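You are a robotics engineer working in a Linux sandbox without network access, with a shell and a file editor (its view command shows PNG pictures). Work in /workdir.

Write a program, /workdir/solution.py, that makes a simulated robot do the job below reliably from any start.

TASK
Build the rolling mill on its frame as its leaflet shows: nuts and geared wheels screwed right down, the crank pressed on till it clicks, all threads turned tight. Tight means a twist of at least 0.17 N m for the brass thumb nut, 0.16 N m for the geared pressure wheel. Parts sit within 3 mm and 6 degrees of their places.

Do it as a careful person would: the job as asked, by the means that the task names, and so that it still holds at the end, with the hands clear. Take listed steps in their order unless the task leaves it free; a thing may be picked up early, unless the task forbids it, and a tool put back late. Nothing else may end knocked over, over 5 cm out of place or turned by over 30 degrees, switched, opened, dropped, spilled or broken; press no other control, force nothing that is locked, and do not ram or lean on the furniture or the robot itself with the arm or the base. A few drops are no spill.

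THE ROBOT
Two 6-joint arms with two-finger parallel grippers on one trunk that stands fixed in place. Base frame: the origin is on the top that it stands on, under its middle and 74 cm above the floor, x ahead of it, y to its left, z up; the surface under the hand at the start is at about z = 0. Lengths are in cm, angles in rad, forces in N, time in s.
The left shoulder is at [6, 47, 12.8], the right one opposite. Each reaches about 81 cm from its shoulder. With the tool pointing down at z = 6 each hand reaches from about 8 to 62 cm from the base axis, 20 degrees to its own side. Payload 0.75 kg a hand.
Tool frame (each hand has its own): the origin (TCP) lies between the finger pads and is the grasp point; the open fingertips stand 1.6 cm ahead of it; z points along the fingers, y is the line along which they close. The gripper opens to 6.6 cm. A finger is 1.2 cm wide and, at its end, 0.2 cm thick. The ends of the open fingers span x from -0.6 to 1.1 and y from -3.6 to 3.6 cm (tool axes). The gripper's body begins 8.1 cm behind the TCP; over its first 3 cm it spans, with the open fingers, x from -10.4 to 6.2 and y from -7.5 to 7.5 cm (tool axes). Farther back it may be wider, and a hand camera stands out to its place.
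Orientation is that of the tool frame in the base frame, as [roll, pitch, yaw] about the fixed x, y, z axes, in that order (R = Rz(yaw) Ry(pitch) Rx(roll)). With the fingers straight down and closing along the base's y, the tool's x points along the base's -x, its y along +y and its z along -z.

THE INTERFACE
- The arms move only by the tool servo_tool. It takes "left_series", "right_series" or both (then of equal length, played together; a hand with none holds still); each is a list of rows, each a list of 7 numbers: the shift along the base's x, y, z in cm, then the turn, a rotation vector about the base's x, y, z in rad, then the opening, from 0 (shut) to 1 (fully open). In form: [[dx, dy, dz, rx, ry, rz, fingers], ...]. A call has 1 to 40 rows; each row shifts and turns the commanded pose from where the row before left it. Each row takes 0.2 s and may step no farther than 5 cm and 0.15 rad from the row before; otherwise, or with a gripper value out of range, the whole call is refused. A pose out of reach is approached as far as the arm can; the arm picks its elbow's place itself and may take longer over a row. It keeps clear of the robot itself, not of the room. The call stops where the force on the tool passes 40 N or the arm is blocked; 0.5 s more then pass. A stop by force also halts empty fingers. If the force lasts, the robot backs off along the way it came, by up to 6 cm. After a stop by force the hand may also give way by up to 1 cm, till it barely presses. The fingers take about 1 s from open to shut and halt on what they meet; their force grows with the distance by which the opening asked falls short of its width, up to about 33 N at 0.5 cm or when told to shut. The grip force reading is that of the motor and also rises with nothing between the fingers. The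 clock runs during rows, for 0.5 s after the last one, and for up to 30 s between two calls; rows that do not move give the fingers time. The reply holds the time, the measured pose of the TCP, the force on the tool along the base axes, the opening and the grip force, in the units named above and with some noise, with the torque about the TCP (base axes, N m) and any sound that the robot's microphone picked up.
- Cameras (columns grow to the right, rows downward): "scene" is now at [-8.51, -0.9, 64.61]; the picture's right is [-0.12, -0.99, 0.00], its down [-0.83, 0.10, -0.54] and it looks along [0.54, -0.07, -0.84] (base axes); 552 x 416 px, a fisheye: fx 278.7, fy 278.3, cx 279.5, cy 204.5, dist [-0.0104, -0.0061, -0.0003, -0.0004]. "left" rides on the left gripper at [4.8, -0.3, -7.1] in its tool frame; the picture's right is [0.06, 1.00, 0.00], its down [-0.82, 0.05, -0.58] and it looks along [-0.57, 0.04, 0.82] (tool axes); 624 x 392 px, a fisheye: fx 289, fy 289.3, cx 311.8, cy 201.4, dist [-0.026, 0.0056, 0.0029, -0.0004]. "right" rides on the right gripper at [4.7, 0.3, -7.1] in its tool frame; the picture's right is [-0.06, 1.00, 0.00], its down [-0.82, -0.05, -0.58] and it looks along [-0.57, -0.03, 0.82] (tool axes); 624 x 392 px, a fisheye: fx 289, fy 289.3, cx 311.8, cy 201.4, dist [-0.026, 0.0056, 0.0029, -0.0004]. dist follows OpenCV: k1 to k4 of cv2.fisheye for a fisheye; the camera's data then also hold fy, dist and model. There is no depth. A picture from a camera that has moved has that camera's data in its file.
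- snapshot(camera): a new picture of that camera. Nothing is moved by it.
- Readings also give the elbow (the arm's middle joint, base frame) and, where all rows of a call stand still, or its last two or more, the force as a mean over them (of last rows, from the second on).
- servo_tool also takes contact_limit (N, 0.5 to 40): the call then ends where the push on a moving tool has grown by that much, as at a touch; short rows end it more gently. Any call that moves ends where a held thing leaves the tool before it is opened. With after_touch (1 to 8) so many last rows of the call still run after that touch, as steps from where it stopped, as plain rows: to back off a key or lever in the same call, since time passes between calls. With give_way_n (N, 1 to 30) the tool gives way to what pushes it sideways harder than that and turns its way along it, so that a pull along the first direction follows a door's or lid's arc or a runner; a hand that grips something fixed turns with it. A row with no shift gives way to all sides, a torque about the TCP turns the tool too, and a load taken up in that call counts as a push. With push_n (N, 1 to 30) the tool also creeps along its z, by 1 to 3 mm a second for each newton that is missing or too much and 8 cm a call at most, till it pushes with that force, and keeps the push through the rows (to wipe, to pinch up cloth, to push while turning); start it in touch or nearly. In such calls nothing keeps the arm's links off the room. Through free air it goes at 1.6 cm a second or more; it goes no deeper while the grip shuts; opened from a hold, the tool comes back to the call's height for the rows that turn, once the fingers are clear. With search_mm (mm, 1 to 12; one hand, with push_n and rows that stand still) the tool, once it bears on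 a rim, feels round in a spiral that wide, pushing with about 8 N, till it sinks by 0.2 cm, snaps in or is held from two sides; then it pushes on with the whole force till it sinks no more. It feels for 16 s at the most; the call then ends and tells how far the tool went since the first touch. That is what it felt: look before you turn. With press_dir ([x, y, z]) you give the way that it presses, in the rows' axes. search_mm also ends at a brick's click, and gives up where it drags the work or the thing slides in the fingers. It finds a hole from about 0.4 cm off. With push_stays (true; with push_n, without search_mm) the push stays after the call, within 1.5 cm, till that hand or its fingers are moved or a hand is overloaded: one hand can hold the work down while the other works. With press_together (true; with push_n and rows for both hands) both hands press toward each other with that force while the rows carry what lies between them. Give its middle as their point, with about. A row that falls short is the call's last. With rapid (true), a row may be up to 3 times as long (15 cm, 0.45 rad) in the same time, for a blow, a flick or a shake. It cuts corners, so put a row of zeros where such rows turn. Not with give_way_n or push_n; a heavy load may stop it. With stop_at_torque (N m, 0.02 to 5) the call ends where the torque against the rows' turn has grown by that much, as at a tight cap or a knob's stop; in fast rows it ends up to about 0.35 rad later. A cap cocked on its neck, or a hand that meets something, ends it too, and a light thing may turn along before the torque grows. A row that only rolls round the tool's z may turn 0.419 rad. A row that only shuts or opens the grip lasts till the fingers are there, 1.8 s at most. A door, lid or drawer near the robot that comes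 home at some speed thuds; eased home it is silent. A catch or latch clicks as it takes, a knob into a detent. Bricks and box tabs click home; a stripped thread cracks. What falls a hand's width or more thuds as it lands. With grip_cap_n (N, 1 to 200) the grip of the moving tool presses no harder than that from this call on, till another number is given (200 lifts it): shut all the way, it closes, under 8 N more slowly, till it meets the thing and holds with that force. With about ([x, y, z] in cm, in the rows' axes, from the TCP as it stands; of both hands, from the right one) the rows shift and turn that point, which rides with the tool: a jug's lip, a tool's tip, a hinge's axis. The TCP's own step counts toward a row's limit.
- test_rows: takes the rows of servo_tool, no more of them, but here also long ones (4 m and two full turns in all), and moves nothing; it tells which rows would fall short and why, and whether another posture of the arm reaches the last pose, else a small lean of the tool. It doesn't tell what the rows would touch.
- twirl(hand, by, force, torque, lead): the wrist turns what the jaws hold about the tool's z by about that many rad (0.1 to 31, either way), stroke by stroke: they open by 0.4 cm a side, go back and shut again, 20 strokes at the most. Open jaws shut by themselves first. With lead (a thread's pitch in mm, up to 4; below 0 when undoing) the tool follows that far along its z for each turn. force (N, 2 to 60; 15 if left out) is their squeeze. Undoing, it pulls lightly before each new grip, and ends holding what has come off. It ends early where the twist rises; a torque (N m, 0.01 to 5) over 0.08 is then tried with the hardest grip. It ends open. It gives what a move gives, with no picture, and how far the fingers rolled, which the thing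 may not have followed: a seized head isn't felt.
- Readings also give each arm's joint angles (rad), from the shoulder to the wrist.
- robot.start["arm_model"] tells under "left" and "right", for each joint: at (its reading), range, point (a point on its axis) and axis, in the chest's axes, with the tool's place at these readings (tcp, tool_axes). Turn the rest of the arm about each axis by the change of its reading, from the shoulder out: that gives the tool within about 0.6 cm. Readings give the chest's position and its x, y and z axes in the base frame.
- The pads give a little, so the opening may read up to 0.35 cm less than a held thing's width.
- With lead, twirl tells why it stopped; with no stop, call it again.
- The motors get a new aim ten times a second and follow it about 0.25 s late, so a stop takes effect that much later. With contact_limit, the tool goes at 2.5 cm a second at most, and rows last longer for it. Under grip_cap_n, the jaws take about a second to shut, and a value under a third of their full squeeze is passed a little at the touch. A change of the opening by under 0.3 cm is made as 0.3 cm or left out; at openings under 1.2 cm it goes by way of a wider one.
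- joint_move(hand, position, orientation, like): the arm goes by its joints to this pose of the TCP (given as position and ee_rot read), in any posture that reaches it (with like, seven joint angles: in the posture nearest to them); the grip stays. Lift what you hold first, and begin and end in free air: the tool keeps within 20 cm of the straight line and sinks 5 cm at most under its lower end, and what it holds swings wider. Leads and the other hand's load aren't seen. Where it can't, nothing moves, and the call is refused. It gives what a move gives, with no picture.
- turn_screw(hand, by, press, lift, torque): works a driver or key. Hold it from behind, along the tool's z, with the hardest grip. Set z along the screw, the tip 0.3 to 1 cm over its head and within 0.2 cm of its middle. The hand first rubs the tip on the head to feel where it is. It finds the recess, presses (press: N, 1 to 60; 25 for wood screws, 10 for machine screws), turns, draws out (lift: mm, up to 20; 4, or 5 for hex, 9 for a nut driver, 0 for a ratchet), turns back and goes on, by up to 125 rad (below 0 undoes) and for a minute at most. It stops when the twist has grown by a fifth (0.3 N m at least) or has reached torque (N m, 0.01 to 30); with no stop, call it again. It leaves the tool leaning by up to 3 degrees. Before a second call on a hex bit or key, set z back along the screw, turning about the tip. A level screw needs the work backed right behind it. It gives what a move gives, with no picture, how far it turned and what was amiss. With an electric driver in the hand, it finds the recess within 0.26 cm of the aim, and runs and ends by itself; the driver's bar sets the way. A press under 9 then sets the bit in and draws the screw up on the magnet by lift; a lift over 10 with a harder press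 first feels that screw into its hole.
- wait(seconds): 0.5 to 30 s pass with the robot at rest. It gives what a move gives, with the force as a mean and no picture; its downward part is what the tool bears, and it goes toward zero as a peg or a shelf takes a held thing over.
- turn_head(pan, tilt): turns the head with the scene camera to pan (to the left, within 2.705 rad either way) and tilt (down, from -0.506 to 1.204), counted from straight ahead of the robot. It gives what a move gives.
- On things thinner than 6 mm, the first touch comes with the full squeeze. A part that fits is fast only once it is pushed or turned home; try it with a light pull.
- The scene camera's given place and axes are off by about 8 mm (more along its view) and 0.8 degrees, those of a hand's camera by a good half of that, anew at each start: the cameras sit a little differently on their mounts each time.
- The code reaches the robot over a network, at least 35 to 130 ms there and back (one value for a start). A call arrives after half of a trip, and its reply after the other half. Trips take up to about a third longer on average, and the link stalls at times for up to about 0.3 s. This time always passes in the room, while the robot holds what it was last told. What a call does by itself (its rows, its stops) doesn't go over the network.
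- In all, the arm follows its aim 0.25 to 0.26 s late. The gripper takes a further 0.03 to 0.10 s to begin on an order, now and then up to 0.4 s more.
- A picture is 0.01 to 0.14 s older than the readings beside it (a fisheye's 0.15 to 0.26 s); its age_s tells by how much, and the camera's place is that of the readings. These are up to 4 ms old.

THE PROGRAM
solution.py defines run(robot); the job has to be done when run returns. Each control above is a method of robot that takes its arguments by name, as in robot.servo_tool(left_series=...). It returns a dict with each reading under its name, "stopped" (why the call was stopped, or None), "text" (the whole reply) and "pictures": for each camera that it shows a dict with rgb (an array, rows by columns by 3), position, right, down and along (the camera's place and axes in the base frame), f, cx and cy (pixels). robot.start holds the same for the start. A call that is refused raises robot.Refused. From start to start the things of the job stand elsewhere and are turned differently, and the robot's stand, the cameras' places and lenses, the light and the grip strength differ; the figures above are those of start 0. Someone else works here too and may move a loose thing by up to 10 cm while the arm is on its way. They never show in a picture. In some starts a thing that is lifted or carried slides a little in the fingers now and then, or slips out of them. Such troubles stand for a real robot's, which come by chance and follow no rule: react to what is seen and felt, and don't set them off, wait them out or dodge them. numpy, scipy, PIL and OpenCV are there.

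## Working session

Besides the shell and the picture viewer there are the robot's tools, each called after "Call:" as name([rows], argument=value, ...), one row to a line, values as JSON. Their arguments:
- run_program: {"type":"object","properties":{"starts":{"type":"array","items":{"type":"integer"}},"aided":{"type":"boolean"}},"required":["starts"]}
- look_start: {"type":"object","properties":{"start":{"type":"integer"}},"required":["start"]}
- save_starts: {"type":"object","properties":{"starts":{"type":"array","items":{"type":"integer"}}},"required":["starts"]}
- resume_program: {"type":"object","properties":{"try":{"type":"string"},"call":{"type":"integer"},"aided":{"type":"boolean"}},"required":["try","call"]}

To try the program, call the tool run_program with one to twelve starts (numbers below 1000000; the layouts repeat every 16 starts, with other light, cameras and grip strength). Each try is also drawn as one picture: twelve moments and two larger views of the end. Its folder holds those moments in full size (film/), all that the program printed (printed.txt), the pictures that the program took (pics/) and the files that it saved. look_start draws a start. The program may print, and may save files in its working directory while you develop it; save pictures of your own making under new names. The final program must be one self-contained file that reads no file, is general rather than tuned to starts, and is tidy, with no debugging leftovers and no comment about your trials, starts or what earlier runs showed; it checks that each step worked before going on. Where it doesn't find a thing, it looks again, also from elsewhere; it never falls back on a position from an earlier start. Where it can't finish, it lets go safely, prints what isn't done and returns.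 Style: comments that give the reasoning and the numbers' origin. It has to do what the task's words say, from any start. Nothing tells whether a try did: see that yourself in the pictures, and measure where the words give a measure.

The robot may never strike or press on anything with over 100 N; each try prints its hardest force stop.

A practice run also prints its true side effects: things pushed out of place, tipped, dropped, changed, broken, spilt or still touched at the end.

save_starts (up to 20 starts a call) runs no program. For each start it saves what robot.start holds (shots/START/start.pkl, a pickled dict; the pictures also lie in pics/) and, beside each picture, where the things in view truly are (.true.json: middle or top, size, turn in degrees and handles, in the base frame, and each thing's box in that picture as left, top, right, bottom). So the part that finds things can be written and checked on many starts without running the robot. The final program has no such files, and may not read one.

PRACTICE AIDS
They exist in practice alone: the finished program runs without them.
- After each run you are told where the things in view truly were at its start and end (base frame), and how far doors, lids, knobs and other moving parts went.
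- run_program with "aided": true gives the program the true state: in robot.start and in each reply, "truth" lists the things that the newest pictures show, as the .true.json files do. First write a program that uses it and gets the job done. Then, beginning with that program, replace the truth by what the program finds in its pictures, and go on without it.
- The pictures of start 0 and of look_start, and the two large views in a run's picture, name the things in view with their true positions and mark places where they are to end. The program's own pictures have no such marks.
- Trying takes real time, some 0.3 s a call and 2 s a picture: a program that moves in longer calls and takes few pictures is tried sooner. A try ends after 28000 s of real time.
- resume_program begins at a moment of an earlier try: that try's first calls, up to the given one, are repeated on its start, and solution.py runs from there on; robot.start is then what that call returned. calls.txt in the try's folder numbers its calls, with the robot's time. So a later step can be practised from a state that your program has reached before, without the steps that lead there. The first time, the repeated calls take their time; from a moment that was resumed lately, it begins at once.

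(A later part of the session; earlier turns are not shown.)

```bash
cd /workdir; cat dev/src/b_shape.py dev/src/c_models.py
```

```text
from a_geom import *  # DEV
# ------------------------------------------------------------------------------------------------
# Shapes: every thing is a union of prisms, from which its visible edges and faces are worked out.
# ------------------------------------------------------------------------------------------------
class Prism:
    """A polygon (anticlockwise, with clockwise holes) drawn out from z0 to z1, placed at T."""

    def __init__(self, loops, z0, z1, paint, T=None):
        self.loops = [np.array(loop, float) for loop in loops]
        self.paint, self.T = paint, np.eye(4) if T is None else T
        self.back = inv(self.T)
        self.a = np.vstack(self.loops)
        self.b = np.vstack([np.roll(loop, -1, 0) for loop in self.loops])
        self.lo, self.hi = np.append(self.a.min(0), z0), np.append(self.a.max(0), z1)
        self.is_box = len(self.a) == 4 and np.allclose(np.prod(self.b - self.a, 1), 0)

    def _covers(self, p):
        x, y, a, b = p[:, :1], p[:, 1:2], self.a, self.b
        run = (b[:, 0] - a[:, 0]) / (b[:, 1] - a[:, 1] + 1e-12)
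        return (((a[:, 1] > y) != (b[:, 1] > y)) & (x < a[:, 0] + (y - a[:, 1]) * run)).sum(1) % 2 == 1

    def holds(self, pts):
        p = apply(self.back, pts)
        inside = ((p > self.lo) & (p < self.hi)).all(1)
        if not self.is_box and inside.any():
            inside[inside] = self._covers(p[inside])
        return inside

    def hides(self, pts, eye):
        """Which of the lines from pts to the eye pass through the prism."""
        p = apply(self.back, pts)
        d = apply(self.back, eye) - p + 1e-9
        t_lo, t_hi = (self.lo - p) / d, (self.hi - p) / d
        t0 = np.maximum(np.minimum(t_lo, t_hi).max(1), 0)
        t1 = np.minimum(np.maximum(t_lo, t_hi).min(1), 1)
        hit = t0 < t1
        if not self.is_box and hit.any():
            s = p[hit, :2] + d[hit, :2] * t0[hit, None]
            r = d[hit, :2] * (t1 - t0)[hit, None]
            e, wx, wy = self.b - self.a, self.a[:, 0] - s[:, :1], self.a[:, 1] - s[:, 1:]
            det = r[:, :1] * e[:, 1] - r[:, 1:] * e[:, 0] + 1e-15
            u, v = (wx * e[:, 1] - wy * e[:, 0]) / det, (wx * r[:, 1:] - wy * r[:, :1]) / det
            hit[hit] = ((u >= 0) & (u <= 1) & (v >= 0) & (v <= 1)).any(1) | self._covers(s)
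        return hit

    def edges(self, gap):
        """Points along the edges, as rows of (point, tangent, one face's normal, the other's)."""
        rows, (z0, z1) = [], (self.lo[2], self.hi[2])
        for loop in self.loops:
            side = np.roll(loop, -1, 0) - loop
            length = np.hypot(*side.T)
            along = np.column_stack([side / length[:, None], 0 * length])
            out, ends = np.cross(along, EZ), np.cumsum(length)
            for s in spread(0, ends[-1], gap):
                i = int(np.searchsorted(ends, s))
                xy = loop[i] + along[i, :2] * (s - ends[i] + length[i])
                rows += [((*xy, z0), along[i], out[i], -EZ), ((*xy, z1), along[i], out[i], EZ)]
            for i, xy in enumerate(loop):
                rows += [((*xy, z), EZ, out[i - 1], out[i]) for z in spread(z0, z1, gap)]
        rows = np.array(rows) @ self.T[:3, :3].T
        rows[:, 0] += self.T[:3, 3]
        return rows

    def skin(self, gap):
        """Points over the faces, as rows of (point, normal)."""
        grid = np.array([(x, y) for x in spread(self.lo[0], self.hi[0], gap)
                         for y in spread(self.lo[1], self.hi[1], gap)])
        rows = [((*xy, z), n) for xy in grid[self._covers(grid)]
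                for z, n in ((self.lo[2], -EZ), (self.hi[2], EZ))]
        length = np.hypot(*(self.b - self.a).T)
        ends = np.cumsum(length)
        for s in spread(0, ends[-1], gap):
            i = int(np.searchsorted(ends, s))
            t = (self.b[i] - self.a[i]) / length[i]
            rows += [((*(self.b[i] - t * (ends[i] - s)), z), (t[1], -t[0], 0))
                     for z in spread(self.lo[2], self.hi[2], gap)]
        rows = np.array(rows) @ self.T[:3, :3].T
        rows[:, 0] += self.T[:3, 3]
        return rows


def spread(a, b, gap):
    n = max(1, round((b - a) / gap))
    return a + (np.arange(n) + 0.5) * (b - a) / n


def rect(x0, x1, y0, y1):
    (x0, x1), (y0, y1) = sorted((x0, x1)), sorted((y0, y1))
    return [(x0, y0), (x1, y0), (x1, y1), (x0, y1)]


def arc(r, x, y, a0, a1, n):
    return [(x + r * math.cos(a), y + r * math.sin(a)) for a in np.radians(np.linspace(a0, a1, n))]


def ring(r, x=0.0, y=0.0):
    return arc(r, x, y, 0, 360, 25 if r > 0.5 else 17)[:-1]


def hole(r, x=0.0, y=0.0):
    return ring(r, x, y)[::-1]


def box(x0, x1, y0, y1, z0, z1, paint):
    return Prism([rect(x0, x1, y0, y1)], z0, z1, paint)


def rod(r, z0, z1, paint, x=0.0, y=0.0, T=None):
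    return Prism([ring(r, x, y)], z0, z1, paint, T)


class Shape:
    """A union of prisms. Those in `vague` hide things and have a colour, but no edge to go by."""

    def __init__(self, prisms, vague=(), gap=0.12):
        self.prisms = [*prisms, *vague]
        p, t, n1, n2 = np.vstack([q.edges(gap) for q in prisms]).transpose(1, 0, 2)
        smooth = (n1 * n2).sum(1) > 0.85
        # Of the four quarters round an edge, one is filled at a ridge and three in a groove; two
        # make a flat seam and four lie inside, and neither of those shows.
        signs = np.array([(1, 1), (1, -1), (-1, 1), (-1, -1)])
        filled = np.array([self.holds(p + 0.011 * a * n1 + 0.012 * b * n2) for a, b in signs]).T
        keep = np.where(smooth, ~filled[:, 0], filled.sum(1) % 2 == 1)
        free = signs[np.argmin(filled, 1)]
        n1, n2 = n1 * free[:, :1], n2 * free[:, 1:]
        self.p, self.t, self.n1, self.n2, self.smooth = (a[keep] for a in (p, t, n1, n2, smooth))
        skins = [q.skin(3 * gap) for q in self.prisms]
        paint = np.concatenate([[q.paint] * len(s) for q, s in zip(self.prisms, skins)])
        p, n = np.vstack(skins).transpose(1, 0, 2)
        keep = ~self.holds(p + 0.02 * n)
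        self.skin, self.skin_normal, self.skin_paint = p[keep], n[keep], paint[keep]
        self.lo, self.hi = self.skin.min(0), self.skin.max(0)
        self.middle, self.radius = (self.lo + self.hi) / 2, norm(self.hi - self.lo) / 2

    def holds(self, pts):
        return np.any([q.holds(pts) for q in self.prisms], 0)

    def hides(self, pts, eye):
        d = pts - eye
        s = np.clip(d @ (self.middle - eye) / (d * d).sum(1), 0, 1)
        near = np.flatnonzero(np.linalg.norm(eye + s[:, None] * d - self.middle, axis=1) < self.radius)
        hidden = np.zeros(len(pts), bool)
        for q in self.prisms:
            if len(near):
                hit = q.hides(pts[near], eye)
                hidden[near[hit]] = True
                near = near[~hit]
        return hidden

    def seen_edges(self, eye):
        """Points and tangents of the edges seen from the eye, and which of them are outline."""
        to_eye = eye - self.p
        f1, f2 = (to_eye * self.n1).sum(1) > 0, (to_eye * self.n2).sum(1) > 0
        i = np.flatnonzero(np.where(self.smooth, f1 != f2, f1 | f2))
        i = i[~self.hides(self.p[i] + 0.015 * (self.n1[i] + self.n2[i]), eye)]
        return self.p[i], self.t[i], (f1 != f2)[i]

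    def seen_skin(self, eye):
        """Points and paints of the faces seen from the eye."""
        to_eye = eye - self.skin
        i = np.flatnonzero((to_eye * self.skin_normal).sum(1) > 0.2 * np.linalg.norm(to_eye, axis=1))
        i = i[~self.hides(self.skin[i] + 0.03 * self.skin_normal[i], eye)]
        return self.skin[i], self.skin_paint[i]


def hidden_by(others, pts, eye):
    """Which points are hidden by any of the (shape, pose) pairs."""
    hidden = np.zeros(len(pts), bool)
    for shape, X in others:
        back = inv(X)
        hidden |= shape.hides(apply(back, pts), apply(back, eye))
    return hidden


from b_shape import *  # DEV
# ------------------------------------------------------------------------------------------------
# The kit, measured from close pictures to about 0.3 mm.  The mill's axes: origin on the bench
# midway between the four pillars, x from the feed guide's side to the back, y toward the gears.
# Each part is drawn as it sits in the mill, but for the crank, which is drawn lying flat.
# ------------------------------------------------------------------------------------------------
ALONG_Y = turn(EX, 90)      # for a prism whose outline is in x and z; its length runs along -y
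SIGNS = (1, -1)
PLATE_TOP, SEAT, PILLAR_TOP, STUD_TOP, POST_TOP, PIN_TOP = 1.17, 6.17, 14.8, 17.0, 4.82, 2.15
HOUSING_Y, STUD_X, POST_X, PIN_X, PIN_Y = 4.1, 2.7, -5.6, 1.5, 8.9


def frame_shape():
    parts = [box(-8.42, 5.4, -9.42, 10.72, 0, PLATE_TOP, "blue"),
             box(-2.81, 2.81, -3.3, 3.3, PLATE_TOP, 5.0, "blue"),
             box(POST_X - 0.6, POST_X + 0.6, -0.6, 0.6, PLATE_TOP, POST_TOP, "steel")]
    for s in SIGNS:
        parts += [box(-1.55, 1.55, s * 3.3, s * 4.89, PLATE_TOP, SEAT, "blue"),
                  rod(0.26, PLATE_TOP, PIN_TOP - 0.05, "steel", s * PIN_X, PIN_Y)]
        for u in SIGNS:     # long studs stand on one diagonal, short dowels on the other
            parts += [box(u * 1.55, u * 3.69, s * 3.3, s * 4.89, PLATE_TOP, PILLAR_TOP, "blue"),
                      rod(0.29, PILLAR_TOP, 16.94 if u != s else 15.34, "steel", u * STUD_X, s * HOUSING_Y),
                      rod(0.64, PLATE_TOP, 1.62, "steel", -1.4 + u * 5.6, 0.6 + s * 8.6)]
    return Shape(parts, gap=0.2)


def block_shape(paint, height, groove_below, groove_above):
    """A bearing block: a body with half-round grooves and four flanges that straddle the pillars."""
    outline = ([(-1.5, 0)] + (arc(0.85, 0, -0.03, 178, 2, 11) if groove_below else [])
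               + [(1.5, 0), (1.5, height)]
               + (arc(0.85, 0, height + 0.03, -2, -178, 11) if groove_above else []) + [(-1.5, height)])
    flanges = [box(u * 1.5, u * 1.985, s * 0.875, s * 1.155, 0, height, paint) for u in SIGNS for s in SIGNS]
    return Shape([Prism([outline], -1.155, 1.155, paint, ALONG_Y)] + flanges)


def roll_shape(gear_paint, with_stub):
    def piece(r, y0, y1, paint="steel"):
        return rod(r, -y1, -y0, paint, T=ALONG_Y)
    return Shape([piece(1.74, -2.8, 2.8), piece(0.8, 2.8, 5.6), piece(0.8, -5.4, -2.8),
                  piece(1.86, 5.6, 6.79, gear_paint)] + [piece(0.58, -7.35, -5.4)] * with_stub)


def guard_shape():
    foot = Prism([rect(-2.59, 2.59, -0.12, 2.3)] + [hole(0.34, s * PIN_X, 1.2) for s in SIGNS], 0, 0.47, "yellow")
    return Shape([foot, box(-2.59, 2.59, -0.4, -0.12, 0, 13.12, "yellow"),
                  box(-2.59, 2.59, -2.22, -0.12, 13.12, 13.39, "yellow")]
                 + [box(s * 2.31, s * 2.59, -2.22, -0.4, 0, 13.12, "yellow") for s in SIGNS], gap=0.15)


def guide_shape():
    return Shape([box(-1.6, 1.6, -2, 2, 0, 0.48, "steel"), box(-1.09, 1.09, -1.18, 1.18, 0.48, 8.62, "steel"),
                  box(-1.36, 3.48, -2.39, 2.39, 8.62, 8.96, "steel")]
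                 + [box(-1.36, 2.79, s * 2.13, s * 2.39, 8.96, 9.54, "steel") for s in SIGNS], gap=0.15)


def bridge_shape():
    ends = [Prism([rect(-3.79, 3.79, s * 2.9, s * 5.3), hole(0.5, 0, s * HOUSING_Y)]
                  + [hole(0.33, u * STUD_X, s * HOUSING_Y) for u in SIGNS], 0.02, 1.17, "blue") for s in SIGNS]
    return Shape(ends + [box(-1.8, 1.8, -2.9, 2.9, 0.02, 1.17, "blue"), rod(0.38, 1.17, 4.7, "steel")])


def tee_shape():
    return Shape([rod(0.83, 0, 2.77, "brass"), rod(0.69, 4.18, 7.35, "brass"),
                  rod(0.52, -3.19, 3.19, "black", 0, 6.6, turn(EZ, 90) @ ALONG_Y)],
                 vague=[rod(1.42, 2.77, 4.18, "brass")])


def crank_shape():
    return Shape([Prism([ring(1.18), hole(0.62)], 0, 2.0, "black"), box(0.88, 6.5, -0.79, 0.79, 0.12, 0.67, "black"),
                  rod(0.85, 0.67, 5.6, "red", 5.68, 0)])


def cradle_shape():
    """The rolls' wooden rest; their barrels lie at x = -3.3 and 3.3."""
    parts = [box(-6, 6, -4.75, 4.75, 0, 0.55, "wood")]
    for s in SIGNS:
        parts.append(box(-5.3, 5.3, s * 3.6, s * 4.75, 0.55, 2, "wood"))
        parts += [box(c + u * 0.9, c + u * 1.62, s * 3.6, s * 4.75, 2, 2.9, "wood") for c in (3.3, -3.3) for u in SIGNS]
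    return Shape(parts, gap=0.25)


SHAPES = {
    "frame": frame_shape(),
    "saddle": block_shape("bronze", 2.28, False, True),
    "spacer": block_shape("white", 3.64, True, True),
    "shoe": block_shape("black", 2.27, True, False),
    "drive roll": roll_shape("brass", True),
    "top roll": roll_shape("black", False),
    "guard": guard_shape(),
    "guide": guide_shape(),
    "bridge": bridge_shape(),
    "nut": Shape([Prism([ring(1.135), hole(0.3)], 0.3, 1.4, "brass")]),
    # The wheel's teeth stand at any turn, so its rim is drawn halfway up them and left vague.
    "wheel": Shape([rod(0.48, 0, 4.5, "steel"), rod(0.88, 5.88, 6.02, "black"), rod(2.62, 4.5, 5.88, "steel")]),
    "tee": tee_shape(),
    "crank": crank_shape(),
    "cradle": cradle_shape(),
    "holder": Shape([Prism([rect(-2.7, 2.7, -9.5, 9.5), hole(0.55, 0, 7), hole(0.55, 0, -7)], 0, 2.78, "wood")], gap=0.25),
}

TIP, PAD_X, FULL_OPENING = 1.6, 0.33, 6.6     # the fingertips' middle lies at tool z = TIP, x = PAD_X


class Fingers:
    """Both fingers at a given opening, in the tool's axes: wedges, measured in the hand's picture."""

    def __init__(self, opening):
        self.half = opening / 2
        self.middle = vec(PAD_X, 0, TIP)

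    def corner(self, s, back, outer, near):
        """A point on one of a finger's four long edges, `back` cm behind its tip."""
        return vec(0.825 + 0.197 * back if near else -0.163 - 0.362 * back,
                   s * (self.half + (0.177 + 0.446 * back if outer else 0.102 * back)), TIP - back)

    def seen_edges(self, eye):
        p, t = [], []
        for s in SIGNS:
            for a, b, n in (((0.1, 0, 0), (7, 0, 0), 50), ((0.1, 1, 1), (5, 1, 1), 50), ((0, 0, 0), (0, 0, 1), 12)):
                a, b = self.corner(s, *a), self.corner(s, *b)
                p += [a + k * (b - a) for k in spread(0, 1, 1 / n)]
                t += [unit(b - a)] * n
        return np.array(p), np.array(t), np.ones(len(p), bool)

    def hides(self, pts, eye, margin=0.06):
        hidden = np.zeros(len(pts), bool)
        for s in SIGNS:
            flanks = [(0, -s, -0.102, self.half), (0, s, 0.446, -self.half - 0.177), (-1, 0, 0.362, -0.163)]
            wedge = flanks + [(1, 0, 0.197, -0.825), (0, 0, 1, 0), (0, 0, -1, -12)]
            knuckle = flanks + [(1, 0, 0, -2.9), (0, 0, 1, 5.3), (0.7, 0, 0.7, 2.3), (0, 0, -1, -12)]
            for planes in (np.array(wedge), np.array(knuckle)):
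                a = (pts - TIP * EZ) @ planes[:, :3].T + planes[:, 3] - margin
                b = (eye - TIP * EZ) @ planes[:, :3].T + planes[:, 3] - margin
                t = a / (a - b + 1e-12)
                enter = np.where(a > 0, np.where(b < 0, t, 2), 0).max(1)
                hidden |= enter < np.where((a <= 0) & (b > 0), t, 1).min(1)
        return hidden
```

```bash
cd /workdir; cat dev/src/d_fit.py; cat dev/dv.py dev/mos.py dev/photo_base.py dev/lay.py
```

```text
from c_models import *  # DEV
# ------------------------------------------------------------------------------------------------
# Seeing: a coarse search by outline and colour, then a fit of the shape's edges to the picture.
# ------------------------------------------------------------------------------------------------
# The range of each paint in log brightness, log red/green and log green/blue, all taken against the
# bench's mean colour in the same camera, which cancels exposure and colour cast (9: no limit).
PAINTS = {
    "black": ((-9, -0.7), (-0.08, 0.16), (-0.17, 0.17)),
    "blue": ((-9, 0.2), (-9, -0.08), (-9, -0.24)),
    "brass": ((-1.0, 9), (0.03, 0.35), (0.35, 9)),
    "yellow": ((-1.1, 9), (0.06, 0.34), (0.55, 9)),
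    "bronze": ((-1.2, 0.4), (0.25, 0.7), (0.22, 0.95)),
    "red": ((-1.2, 9), (0.5, 9), (-0.15, 0.25)),
    "steel": ((-0.9, 9), (-0.06, 0.06), (-0.18, 0.02)),
    "white": ((-0.45, 9), (-0.05, 0.07), (-0.16, 0.06)),
    "wood": ((-0.9, 9), (0.12, 0.28), (0.14, 0.38)),
}
PAINT_BLUR = (0.3, 0.06, 0.1)      # how fast the likeness fades outside those ranges
PAINT_INDEX = {name: i for i, name in enumerate(PAINTS)}
DIRECTIONS = 8                     # edge directions told apart in the search


def bench_colour(rgb):
    """The mean of the lighter, but not the lightest, pixels: these are nearly all bench and mat."""
    p = rgb[::4, ::4].reshape(-1, 3).astype(float)
    p = p[p.min(1) > 0.3 * np.percentile(p.min(1), 90)]
    lo, hi = np.percentile(p.sum(1), [40, 90])
    return p[(p.sum(1) >= lo) & (p.sum(1) <= hi)].mean(0)


def sample(image, uv):
    uv = np.asarray(uv, np.float32)
    return cv2.remap(image, uv[..., 0], uv[..., 1], cv2.INTER_LINEAR, borderMode=cv2.BORDER_REPLICATE)


class View(Camera):
    """A picture made ready for matching. `screens` are (shape, pose in the camera's axes) in the way."""

    def __init__(self, picture, white):
        super().__init__(picture)
        self.soft = cv2.GaussianBlur(self.rgb.astype(np.float32), (0, 0), 0.6)
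        self.white, self.screens, self.maps = white, [], {}

    def placed(self, T):
        other = copy.copy(self)
        other.T = T
        return other

    def inside(self, uv):
        """Which pixels lie in the picture and in the lens's image circle."""
        return ((uv > 3).all(-1) & (uv < (self.w - 4, self.h - 4)).all(-1)
                & (np.linalg.norm(uv - self.c, axis=-1) < 0.49 * self.w))

    def shows(self, pts, others=()):
        seen = self.inside(self.project(pts))
        screens = [(shape, self.T @ X) for shape, X in self.screens]
        if seen.any():
            seen[seen] = ~hidden_by([*screens, *others], pts[seen], self.T[:3, 3])
        return seen

    def open_pixels(self, others=()):
        """A quarter-size mask of the pixels that look past the fingers and `others` to the bench."""
        uv = np.dstack(np.meshgrid(np.arange(2, self.w + 2, 4), np.arange(2, self.h + 2, 4)))
        rays = self.rays(uv.reshape(-1, 2)) @ self.T[:3, :3].T
        far = np.minimum((self.T[2, 3] - 1.3) / np.maximum(-rays[:, 2], 1e-3), 100)
        return self.shows(self.T[:3, 3] + rays * far[:, None], others).reshape(uv.shape[:2])

    def paint_maps(self):
        """For each paint, how like it each pixel is (0 to 255)."""
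        if "paint" not in self.maps:
            c = np.log(self.soft / self.white.astype(np.float32) + np.float32(0.04))
            traits = (c.max(2), c[..., 0] - c[..., 1], c[..., 1] - c[..., 2])
            self.maps["paint"] = np.array([
                255 * np.exp(-0.5 * sum(((x - np.clip(x, *span)) / blur) ** 2
                                        for x, span, blur in zip(traits, spans, PAINT_BLUR)))
                for spans in PAINTS.values()]).astype(np.uint8)
        return self.maps["paint"]

    def edge_maps(self, slack):
        """For each direction, how clearly an edge of it passes within `slack` pixels (0 to 255)."""
        if slack not in self.maps:
            gx, gy = (cv2.Sobel(self.soft, cv2.CV_32F, a, 1 - a) / 8 for a in (1, 0))
            xx, xy, yy = (gx * gx).sum(2), (gx * gy).sum(2), (gy * gy).sum(2)
            power = xx + yy + 1e-6
            clear = power / (power + (2.5 + 0.03 * self.soft.mean(2)) ** 2)
            disc = cv2.getStructuringElement(cv2.MORPH_ELLIPSE, (2 * slack + 1, 2 * slack + 1))
            maps = []
            for a in np.arange(DIRECTIONS) * math.pi / DIRECTIONS:
                c, s = math.cos(a), math.sin(a)
                m = 255 * clear * ((xx * s * s - 2 * xy * c * s + yy * c * c) / power) ** 5
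                maps.append(cv2.GaussianBlur(cv2.dilate(m, disc), (0, 0), 0.3 + 0.5 * slack))
            self.maps[slack] = np.array(maps).astype(np.uint8)
        return self.maps[slack]

    def look_up(self, maps, layer, uv):
        return maps[layer, np.clip(uv[..., 1] + 0.5, 0, self.h - 1).astype(int),
                    np.clip(uv[..., 0] + 0.5, 0, self.w - 1).astype(int)] / np.float32(255)


def direction_index(d):
    return np.round(np.arctan2(d[..., 1], d[..., 0]) * (DIRECTIONS / math.pi)).astype(int) % DIRECTIONS


@functools.lru_cache(maxsize=None)
def template(kind, bearing, rise, close):
    """A fixed number of edge and face points of a kind, as seen from a direction (in 15 deg steps)."""
    shape, a, b = SHAPES[kind], math.radians(15 * bearing), math.radians(15 * rise + 7.5)
    eye = shape.middle + (shape.radius + (12 if close else 35)) * vec(
        math.cos(a) * math.cos(b), math.sin(a) * math.cos(b), math.sin(b))
    p, t, outline = shape.seen_edges(eye)
    # Points are drawn by the length that their edge has in the picture; creases show less surely.
    share = np.cumsum(np.linalg.norm(np.cross(t, unit(eye - shape.middle)), axis=1) * np.where(outline, 1, 0.4))
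    i = np.searchsorted(share, spread(0, share[-1], share[-1] / 64))
    skin, paint = shape.seen_skin(eye)
    j = spread(0, len(skin), len(skin) / 32).astype(int)
    return np.vstack([p[i], p[i] + 0.05 * t[i], skin[j]]).astype(np.float32), [PAINT_INDEX[n] for n in paint[j]]


def match(view, kind, poses, slack, mask):
    """For many poses of a kind: how well each matches the picture (0 to 1) and how much of it shows."""
    C = (inv(view.T) @ poses).astype(np.float32)
    eye = -np.einsum("mji,mj->mi", C[:, :3, :3], C[:, :3, 3]) - SHAPES[kind].middle
    far = np.linalg.norm(eye, axis=1)
    keys = np.column_stack([np.round(np.degrees(np.arctan2(eye[:, 1], eye[:, 0])) / 15) % 24,
                            np.degrees(np.arcsin(0.999 * eye[:, 2] / far)) // 15, far < 22]).astype(int)
    _, first, which = np.unique(keys @ (1, 48, 24), return_index=True, return_inverse=True)
    points, paints = (np.array(a)[which] for a in zip(*(template(kind, *k) for k in keys[first].tolist())))
    uv = view.to_pixels(points @ C[:, :3, :3].transpose(0, 2, 1) + C[:, None, :3, 3])
    cell = np.clip(uv / 4, 0, (mask.shape[1] - 1, mask.shape[0] - 1)).astype(int)
    seen = mask[cell[..., 1], cell[..., 0]]
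    edge = view.look_up(view.edge_maps(slack), direction_index(uv[:, 64:128] - uv[:, :64]), uv[:, :64])
    paint = view.look_up(view.paint_maps(), paints, uv[:, 128:])
    edge = (edge * seen[:, :64]).sum(1) / (seen[:, :64].sum(1) + 1)
    paint = (paint * seen[:, 128:]).sum(1) / (seen[:, 128:].sum(1) + 1)
    return edge * (0.15 + 0.85 * paint), seen.mean(1)


def edge_pixels(view, X, p, t):
    """Where edge points of a shape at X fall in the picture, and the edge's normal there."""
    uv = view.project(apply(X, p))
    along = view.project(apply(X, p + 0.01 * t)) - uv
    along /= np.linalg.norm(along, axis=1, keepdims=True) + 1e-12
    return uv, np.column_stack([-along[:, 1], along[:, 0]])


def steps_across(view, uv, normal, reach):
    """The three strongest colour steps on a line across each edge point: offsets (px), strengths."""
    s = np.arange(-reach - 1.5, reach + 1.6, 0.5)
    line = uv[:, None] + s[None, :, None] * normal[:, None]
    along = np.column_stack([normal[:, 1], -normal[:, 0]])[:, None]
    left, middle, right = (sample(view.soft, line + k * along) for k in (-1.2, 0, 1.2))
    colour = (left + middle + right) / 3
    slope = np.linalg.norm(colour[:, 4:] + colour[:, 3:-1] - colour[:, 1:-3] - colour[:, :-4], axis=2) / 3
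    askew = np.linalg.norm(left - right, axis=2)[:, 3:-3] / 2.4
    a, b, c = slope[:, :-2], slope[:, 1:-1], slope[:, 2:]
    offset = s[3:-3] + 0.25 * (a - c) / np.minimum(a - 2 * b + c, -1e-6)
    # A step counts by its size against the grain, which grows with brightness, and only where it
    # runs along the edge.
    grain = 2.0 + 0.025 * colour[:, 3:-3].mean(2)
    strength = np.where((b > a) & (b >= c), b * b / (b * b + grain ** 2 + 6 * askew ** 2), 0)
    best = np.argsort(-strength, axis=1)[:, :3]
    strength = np.take_along_axis(strength, best, 1)
    return np.where(strength > 0, np.take_along_axis(offset, best, 1), 99), strength


def visible_edges(view, shape, X, others):
    """The edge points that show in a view, thinned out to about one in 2.5 pixels."""
    p, t, outline = shape.seen_edges(apply(inv(X), view.T[:3, 3]))
    uv, normal = edge_pixels(view, X, p, t)
    i = np.unique((uv // 2.5).astype(int) @ (8, 80000) + direction_index(normal), return_index=True)[1]
    i = i[view.shows(apply(X, p[i]), others)]
    return p[i], t[i], outline[i]


def twist(d):
    return pose(d[:3], exp_rot(d[3:]))


def untwist(T):
    return np.concatenate([T[:3, 3], log_rot(T)])


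class Fit:
    """A shape's pose X, fitted to its edges in some views, starting from a guess.

    `doubt` holds the guess's standard errors (3 in cm, 3 in degrees) in the axes of `about`, and
    `reach` how many pixels it may be off. `edges` is the share of the outline that was found, and
    `information` the inverse covariance that the pictures give for a twist in the axes of `about`.
    """

    def __init__(self, views, shape, X, doubt, others=(), about=None, reach=6):
        self.shape, self.views, self.others = shape, views, others
        self.about = about = pose(apply(X, shape.middle)) if about is None else about
        prior = np.diag(np.concatenate([doubt[:3], np.radians(doubt[3:])]) ** -2.0)
        back, guess = inv(about), X
        for width in [w for w in (14, 9, 6, 4, 2.5, 1.6) if w <= reach * 0.7] + [1.0, 0.8]:
            seen = [(view, *visible_edges(view, shape, X, others)) for view in views]
            lines = [self._scan(view, X, p, t, outline, 2 * width + 1) for view, p, t, outline in seen if len(p) > 3]
            for _ in range(4):
                H, g, found, self.count = np.zeros((6, 6)), np.zeros(6), 0.0, 0.0
                for view, p, trust, uv0, normal, offsets, strengths in lines:
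                    pw = apply(X, p)
                    uv = view.project(pw + 1e-3 * np.vstack([0 * EX, about[:3, :3].T])[:, None])
                    G = ((uv[1:] - uv[0]) * normal).sum(2).T / 1e-3
                    J = np.hstack([G, np.cross(apply(back, pw), G)])
                    left = offsets - ((uv[0] - uv0) * normal).sum(1, keepdims=True)
                    w = strengths / (1 + (left / width) ** 2) ** 2
                    r, w = left[np.arange(len(p)), w.argmax(1)], w.max(1) * trust
                    found, self.count = found + w.sum(), self.count + trust.sum()
                    w = w / max(width, 1.2) ** 2    # neighbouring points err together
                    H, g = H + J.T @ (J * w[:, None]), g + J.T @ (w * r)
                step = np.linalg.solve(H + prior, g - prior @ untwist(back @ X @ inv(guess) @ about))
                X = about @ twist(1.2 * step) @ back @ X
        self.X, self.information, self.edges = X, H, found / (self.count + 5)
        self.errors = np.sqrt(np.diag(np.linalg.inv(H + prior)))

    @staticmethod
    def _scan(view, X, p, t, outline, reach):
        uv, normal = edge_pixels(view, X, p, t)
        return (view, p, np.where(outline, 1.0, 0.5), uv, normal, *steps_across(view, uv, normal, reach))

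    def colour(self):
        """The share of the shape's visible faces that have its paint."""
        found, count = 0.0, 1.0
        for view in self.views:
            p, paint = self.shape.seen_skin(apply(inv(self.X), view.T[:3, 3]))
            p = apply(self.X, p)
            seen = view.shows(p, self.others)
            layers = np.array([PAINT_INDEX[name] for name in paint[seen]], int)
            found += view.look_up(view.paint_maps(), layers, view.project(p[seen])).sum()
            count += seen.sum()
        return found / count

    @property
    def quality(self):
        return self.edges * (0.15 + 0.85 * self.colour)


def upright_poses(spots, yaws, rest):
    """Every spot (x, y) with every yaw, for a thing that rests on the bench in the pose `rest`."""
    poses = np.tile(np.array([turn(EZ, yaw) @ rest for yaw in yaws]), (len(spots), 1, 1))
    poses[:, :2, 3] += np.repeat(spots, len(yaws), 0)
    return poses


def grid(x0, x1, y0, y1, step):
    return np.array(np.meshgrid(spread(x0, x1, step), spread(y0, y1, step))).reshape(2, -1).T


def best_apart(poses, scores, count, apart):
    """The best poses, no two of them nearer than `apart`."""
    scores, chosen = scores.copy(), []
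    while len(chosen) < count and len(scores) and scores.max() > 0:
        i = int(scores.argmax())
        chosen.append((poses[i], float(scores[i])))
        scores[np.linalg.norm(poses[:, :3, 3] - poses[i, :3, 3], axis=1) < apart] = 0
    return chosen


def find_frame(view):
    """The frame in a picture of the whole bench: the one large blue thing. None if it isn't seen."""
    spots = grid(5, 65, -45, 45, 1.0)
    blue = cv2.blur(view.paint_maps()[PAINT_INDEX["blue"]], (25, 25))[None]
    spots = spots[view.look_up(blue, 0, view.project(np.column_stack([spots, np.full(len(spots), 3)]))) > 0.4]
    if not len(spots):
        return None
    poses = upright_poses(spots, range(0, 360, 6), np.eye(4))
    score, shown = match(view, "frame", poses, 2, view.open_pixels())
    fits = [Fit([view], SHAPES["frame"], X, (2, 2, 1, 1, 1, 8)) for X, _ in best_apart(poses, score * shown, 3, 1.5)]
    fit = max(fits, key=lambda f: f.quality)
    return fit if fit.quality > 0.25 else None


import sys; sys.path.insert(0,'/workdir/dev/src')
from d_fit import *
from mos import *
np.set_printoptions(precision=2,suppress=True,linewidth=170)
def start(s): return pickle.load(open(f'/workdir/shots/{s}/start.pkl','rb'))
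COL=[(0,0,255),(0,255,0),(255,0,255),(255,128,0),(0,255,255)]
def over(v,items,z=1,box=None,others=(),flip=True):
    im=(255*(v.rgb[:,:,::-1]/255.)**0.8).astype(np.uint8);x0,y0,x1,y1=box or (0,0,v.w,v.h)
    im=cv2.warpAffine(im,np.array([[z,0,-x0*z],[0,z,-y0*z]],float),(int((x1-x0)*z),int((y1-y0)*z)),flags=cv2.INTER_CUBIC)
    for k,(sh,X) in enumerate(items):
        p=visible_edges(v,sh,X,[o for j,o in enumerate(items) if j!=k]+list(others))[0]
        for u in ((v.project(apply(X,p))-[x0,y0])*z).round().astype(int):
            if 0<=u[0]<im.shape[1] and 0<=u[1]<im.shape[0]: im[u[1]:u[1]+(2 if z>2 else 1),u[0]:u[0]+(2 if z>2 else 1)]=COL[k%5]
    return np.ascontiguousarray(im[::-1,::-1]) if flip else im
import pickle,sys,cv2,numpy as np,re,glob
def load(run):
    return pickle.load(open(glob.glob(f'/workdir/runs/{int(run):03d}_*/shots.pkl')[0],'rb'))
def mosaic(ims,cols,out='/workdir/pics/a.png'):
    h=max(i.shape[0] for i in ims);w=max(i.shape[1] for i in ims)
    ims=[cv2.copyMakeBorder(i,0,h-i.shape[0],0,w-i.shape[1],cv2.BORDER_CONSTANT) for i in ims]
    while len(ims)%cols: ims.append(ims[0]*0)
    cv2.imwrite(out,np.vstack([np.hstack(ims[i:i+cols]) for i in range(0,len(ims),cols)]))
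def label(im,t):
    im=np.ascontiguousarray(im)
    cv2.putText(im,t,(3,13),0,0.45,(0,0,0),3);cv2.putText(im,t,(3,13),0,0.45,(0,255,255),1);return im
import pickle
np.set_printoptions(precision=2,suppress=True,linewidth=160)
CAM={}
HP=[]
for z in np.linspace(1.6,-8,8):
    for y in (-1,1):
        for x in(-1.5,1.5):
            HP+= [(x,y*3.3,z),(x,y*(3.6+(1.6-z)*0.4),z)]
for z in (-8.1,-11,-14):
    for x in np.linspace(-10.4,6.2,8):
        for y in np.linspace(-7.5,7.5,7):
            if abs(y)<3 or abs(x)<4: HP.append((x,y,z))
HP+=[(4.8,0,-6),(6.2,0,-7)]
HP=np.array(HP)
class B:
    def __init__(s,robot):
        s.r=robot; s.last=robot.start; s.g={'left':1.,'right':1.}; s.shots=[]
        s.cmd={h:s.pose(h) for h in s.g}
        for h in s.g: CAM[h]=inv(s.pose(h))@Camera(robot.start['pictures'][h]).T
        s.obs=[(t['centre'][0],t['centre'][1],(7.5 if t['tilt'] else math.hypot(*t['size'][:2])/2),t['foot_top_z'][1]) for t in robot.start.get('truth',[])]
        s.truth=robot.start.get('truth')
    def pose(s,h):
        return pose(s.last[h+'_position'],Rotation.from_euler('xyz',s.last[h+'_ee_rot']).as_matrix())
    def ok(s,h,T,m=2.0):
        q=inverse(h,T)
        if q is None or (q<JOINT_MIN+.05).any() or (q>JOINT_MAX-.05).any() or q[2]<0.45 or q[4]<0.25 or abs(q[3])>1.9: return False
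        L=link_poses(h,q)
        e,w=L[2][:3,3],L[3][:3,3]
        P=np.vstack([apply(T,HP)]+[e+(w-e)*t-EZ*4 for t in np.linspace(0,1,8)])
        if P[:,2].min()<m: return False
        for x,y,r,z in s.obs:
            if ((np.hypot(P[:,0]-x,P[:,1]-y)<r+m)&(P[:,2]<z+m)).any(): return False
        if ((P[:,0]>52+0.6*P[:,2]-m)&(P[:,1]<27)&(P[:,1]>-22)&(P[:,2]<30)).any(): return False
        return True
    def path_ok(s,h,A,Bb):
        q0=None
        for t in np.linspace(0,1,20):
            T=blend(A,Bb,t)
            if t>0 and not s.ok(h,T,1.7): return False
            q=inverse(h,T)
            if q0 is not None and np.abs(q-q0).max()>0.6: return False
            q0=q
        return True
    def move(s,h,T,g=None,step=3,quiet=False,**kw):
        A=s.cmd[h]; d=T[:3,3]-A[:3,3]; w=log_rot(T[:3,:3]@A[:3,:3].T)
        if g is not None: s.g[h]=g
        n=int(max(1,np.ceil(norm(d)/step),np.ceil(norm(w)/0.13)))
        rows=[[*(d/n),*(w/n),s.g[h]]]*n+[[0]*6+[s.g[h]]]*3
        s.last=s.r.servo_tool(**{h+'_series':[list(map(float,r)) for r in rows]},**kw)
        s.cmd[h]=T; M=s.pose(h)
        if not quiet or s.last['stopped'] or norm(M[:3,3]-T[:3,3])>2: print('move',h,T[:3,3],'err',M[:3,3]-T[:3,3],round(angle_between(M,T),2),s.last['stopped'],s.last[h+'_force'],s.last['time_s'])
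        if norm(M[:3,3]-T[:3,3])>2.5: s.cmd[h]=M; print(s.last['text'])
        return s.last
    def goto(s,h,T):
        A=s.cmd[h]; home=shift(28,22 if h=='left' else -18,24)@DOWN
        for way in ([T],[shift(z=6)@A,shift(z=6)@T,T],[shift(z=6)@A,home,shift(z=6)@T,T],[shift(z=12)@A,home,shift(z=12)@T,T],[home,T]):
            if all(s.path_ok(h,a,b) for a,b in zip([A]+way,way)):
                for W in way: s.move(h,W,quiet=True)
                return True
        return False
    def snap(s,c,name):
        r=s.r.snapshot(camera=c); d=dict(s.last); d.update(r); d['name']=name; d['cam']=c; s.shots.append(d)
        return r
    def save(s): pickle.dump(s.shots,open('shots.pkl','wb'))
    def look(s,h,name,target,az,el,dist,rolls=(0,30,-30,60,-60,90,-90,130,-130,180),up=(20,30,10)):
        d=vec(math.cos(math.radians(az))*math.cos(math.radians(el)),math.sin(math.radians(az))*math.cos(math.radians(el)),-math.sin(math.radians(el)))
        right=vec(-math.sin(math.radians(az)),math.cos(math.radians(az)),0)
        for k in (1,1.2,1.45,1.8):
          for u in up:
            for roll in rolls:
                C=pose(np.array(target)-d*dist*k,np.array([right,np.cross(d,right),d]).T)@turn(EZ,roll)@turn(EX,-u)
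                T=C@inv(CAM[h])
                if s.ok(h,T) and s.goto(h,T):
                    s.snap(h,f'{name}_{az}_{el}'); return True
        print('no view',name,az,el)
import json,glob
def things(s):
    out=[]
    for c in ('scene','left','right'):
        for t in json.load(open(f'/workdir/shots/{s}/pics/000_{c}.true.json'))['things']:
            if not any(o['name']==t['name'] and o['centre']==t['centre'] for o in out): out.append(t)
    return out
if __name__=='__main__':
    from collections import defaultdict
    d=defaultdict(list)
    for s in range(16):
        for t in things(s):
            d[t['name']].append((s,t))
    for n,l in d.items():
        print(n,set(tuple(t['size']) for s,t in l),set(t['tilt'] for s,t in l),set(tuple(t['foot_top_z']) for s,t in l), set(k for s,t in l for k in t))
        print('   ',' '.join(f"{s}:({t['centre'][0]:.0f},{t['centre'][1]:.0f},{t['yaw']:.0f})" for s,t in l))
```

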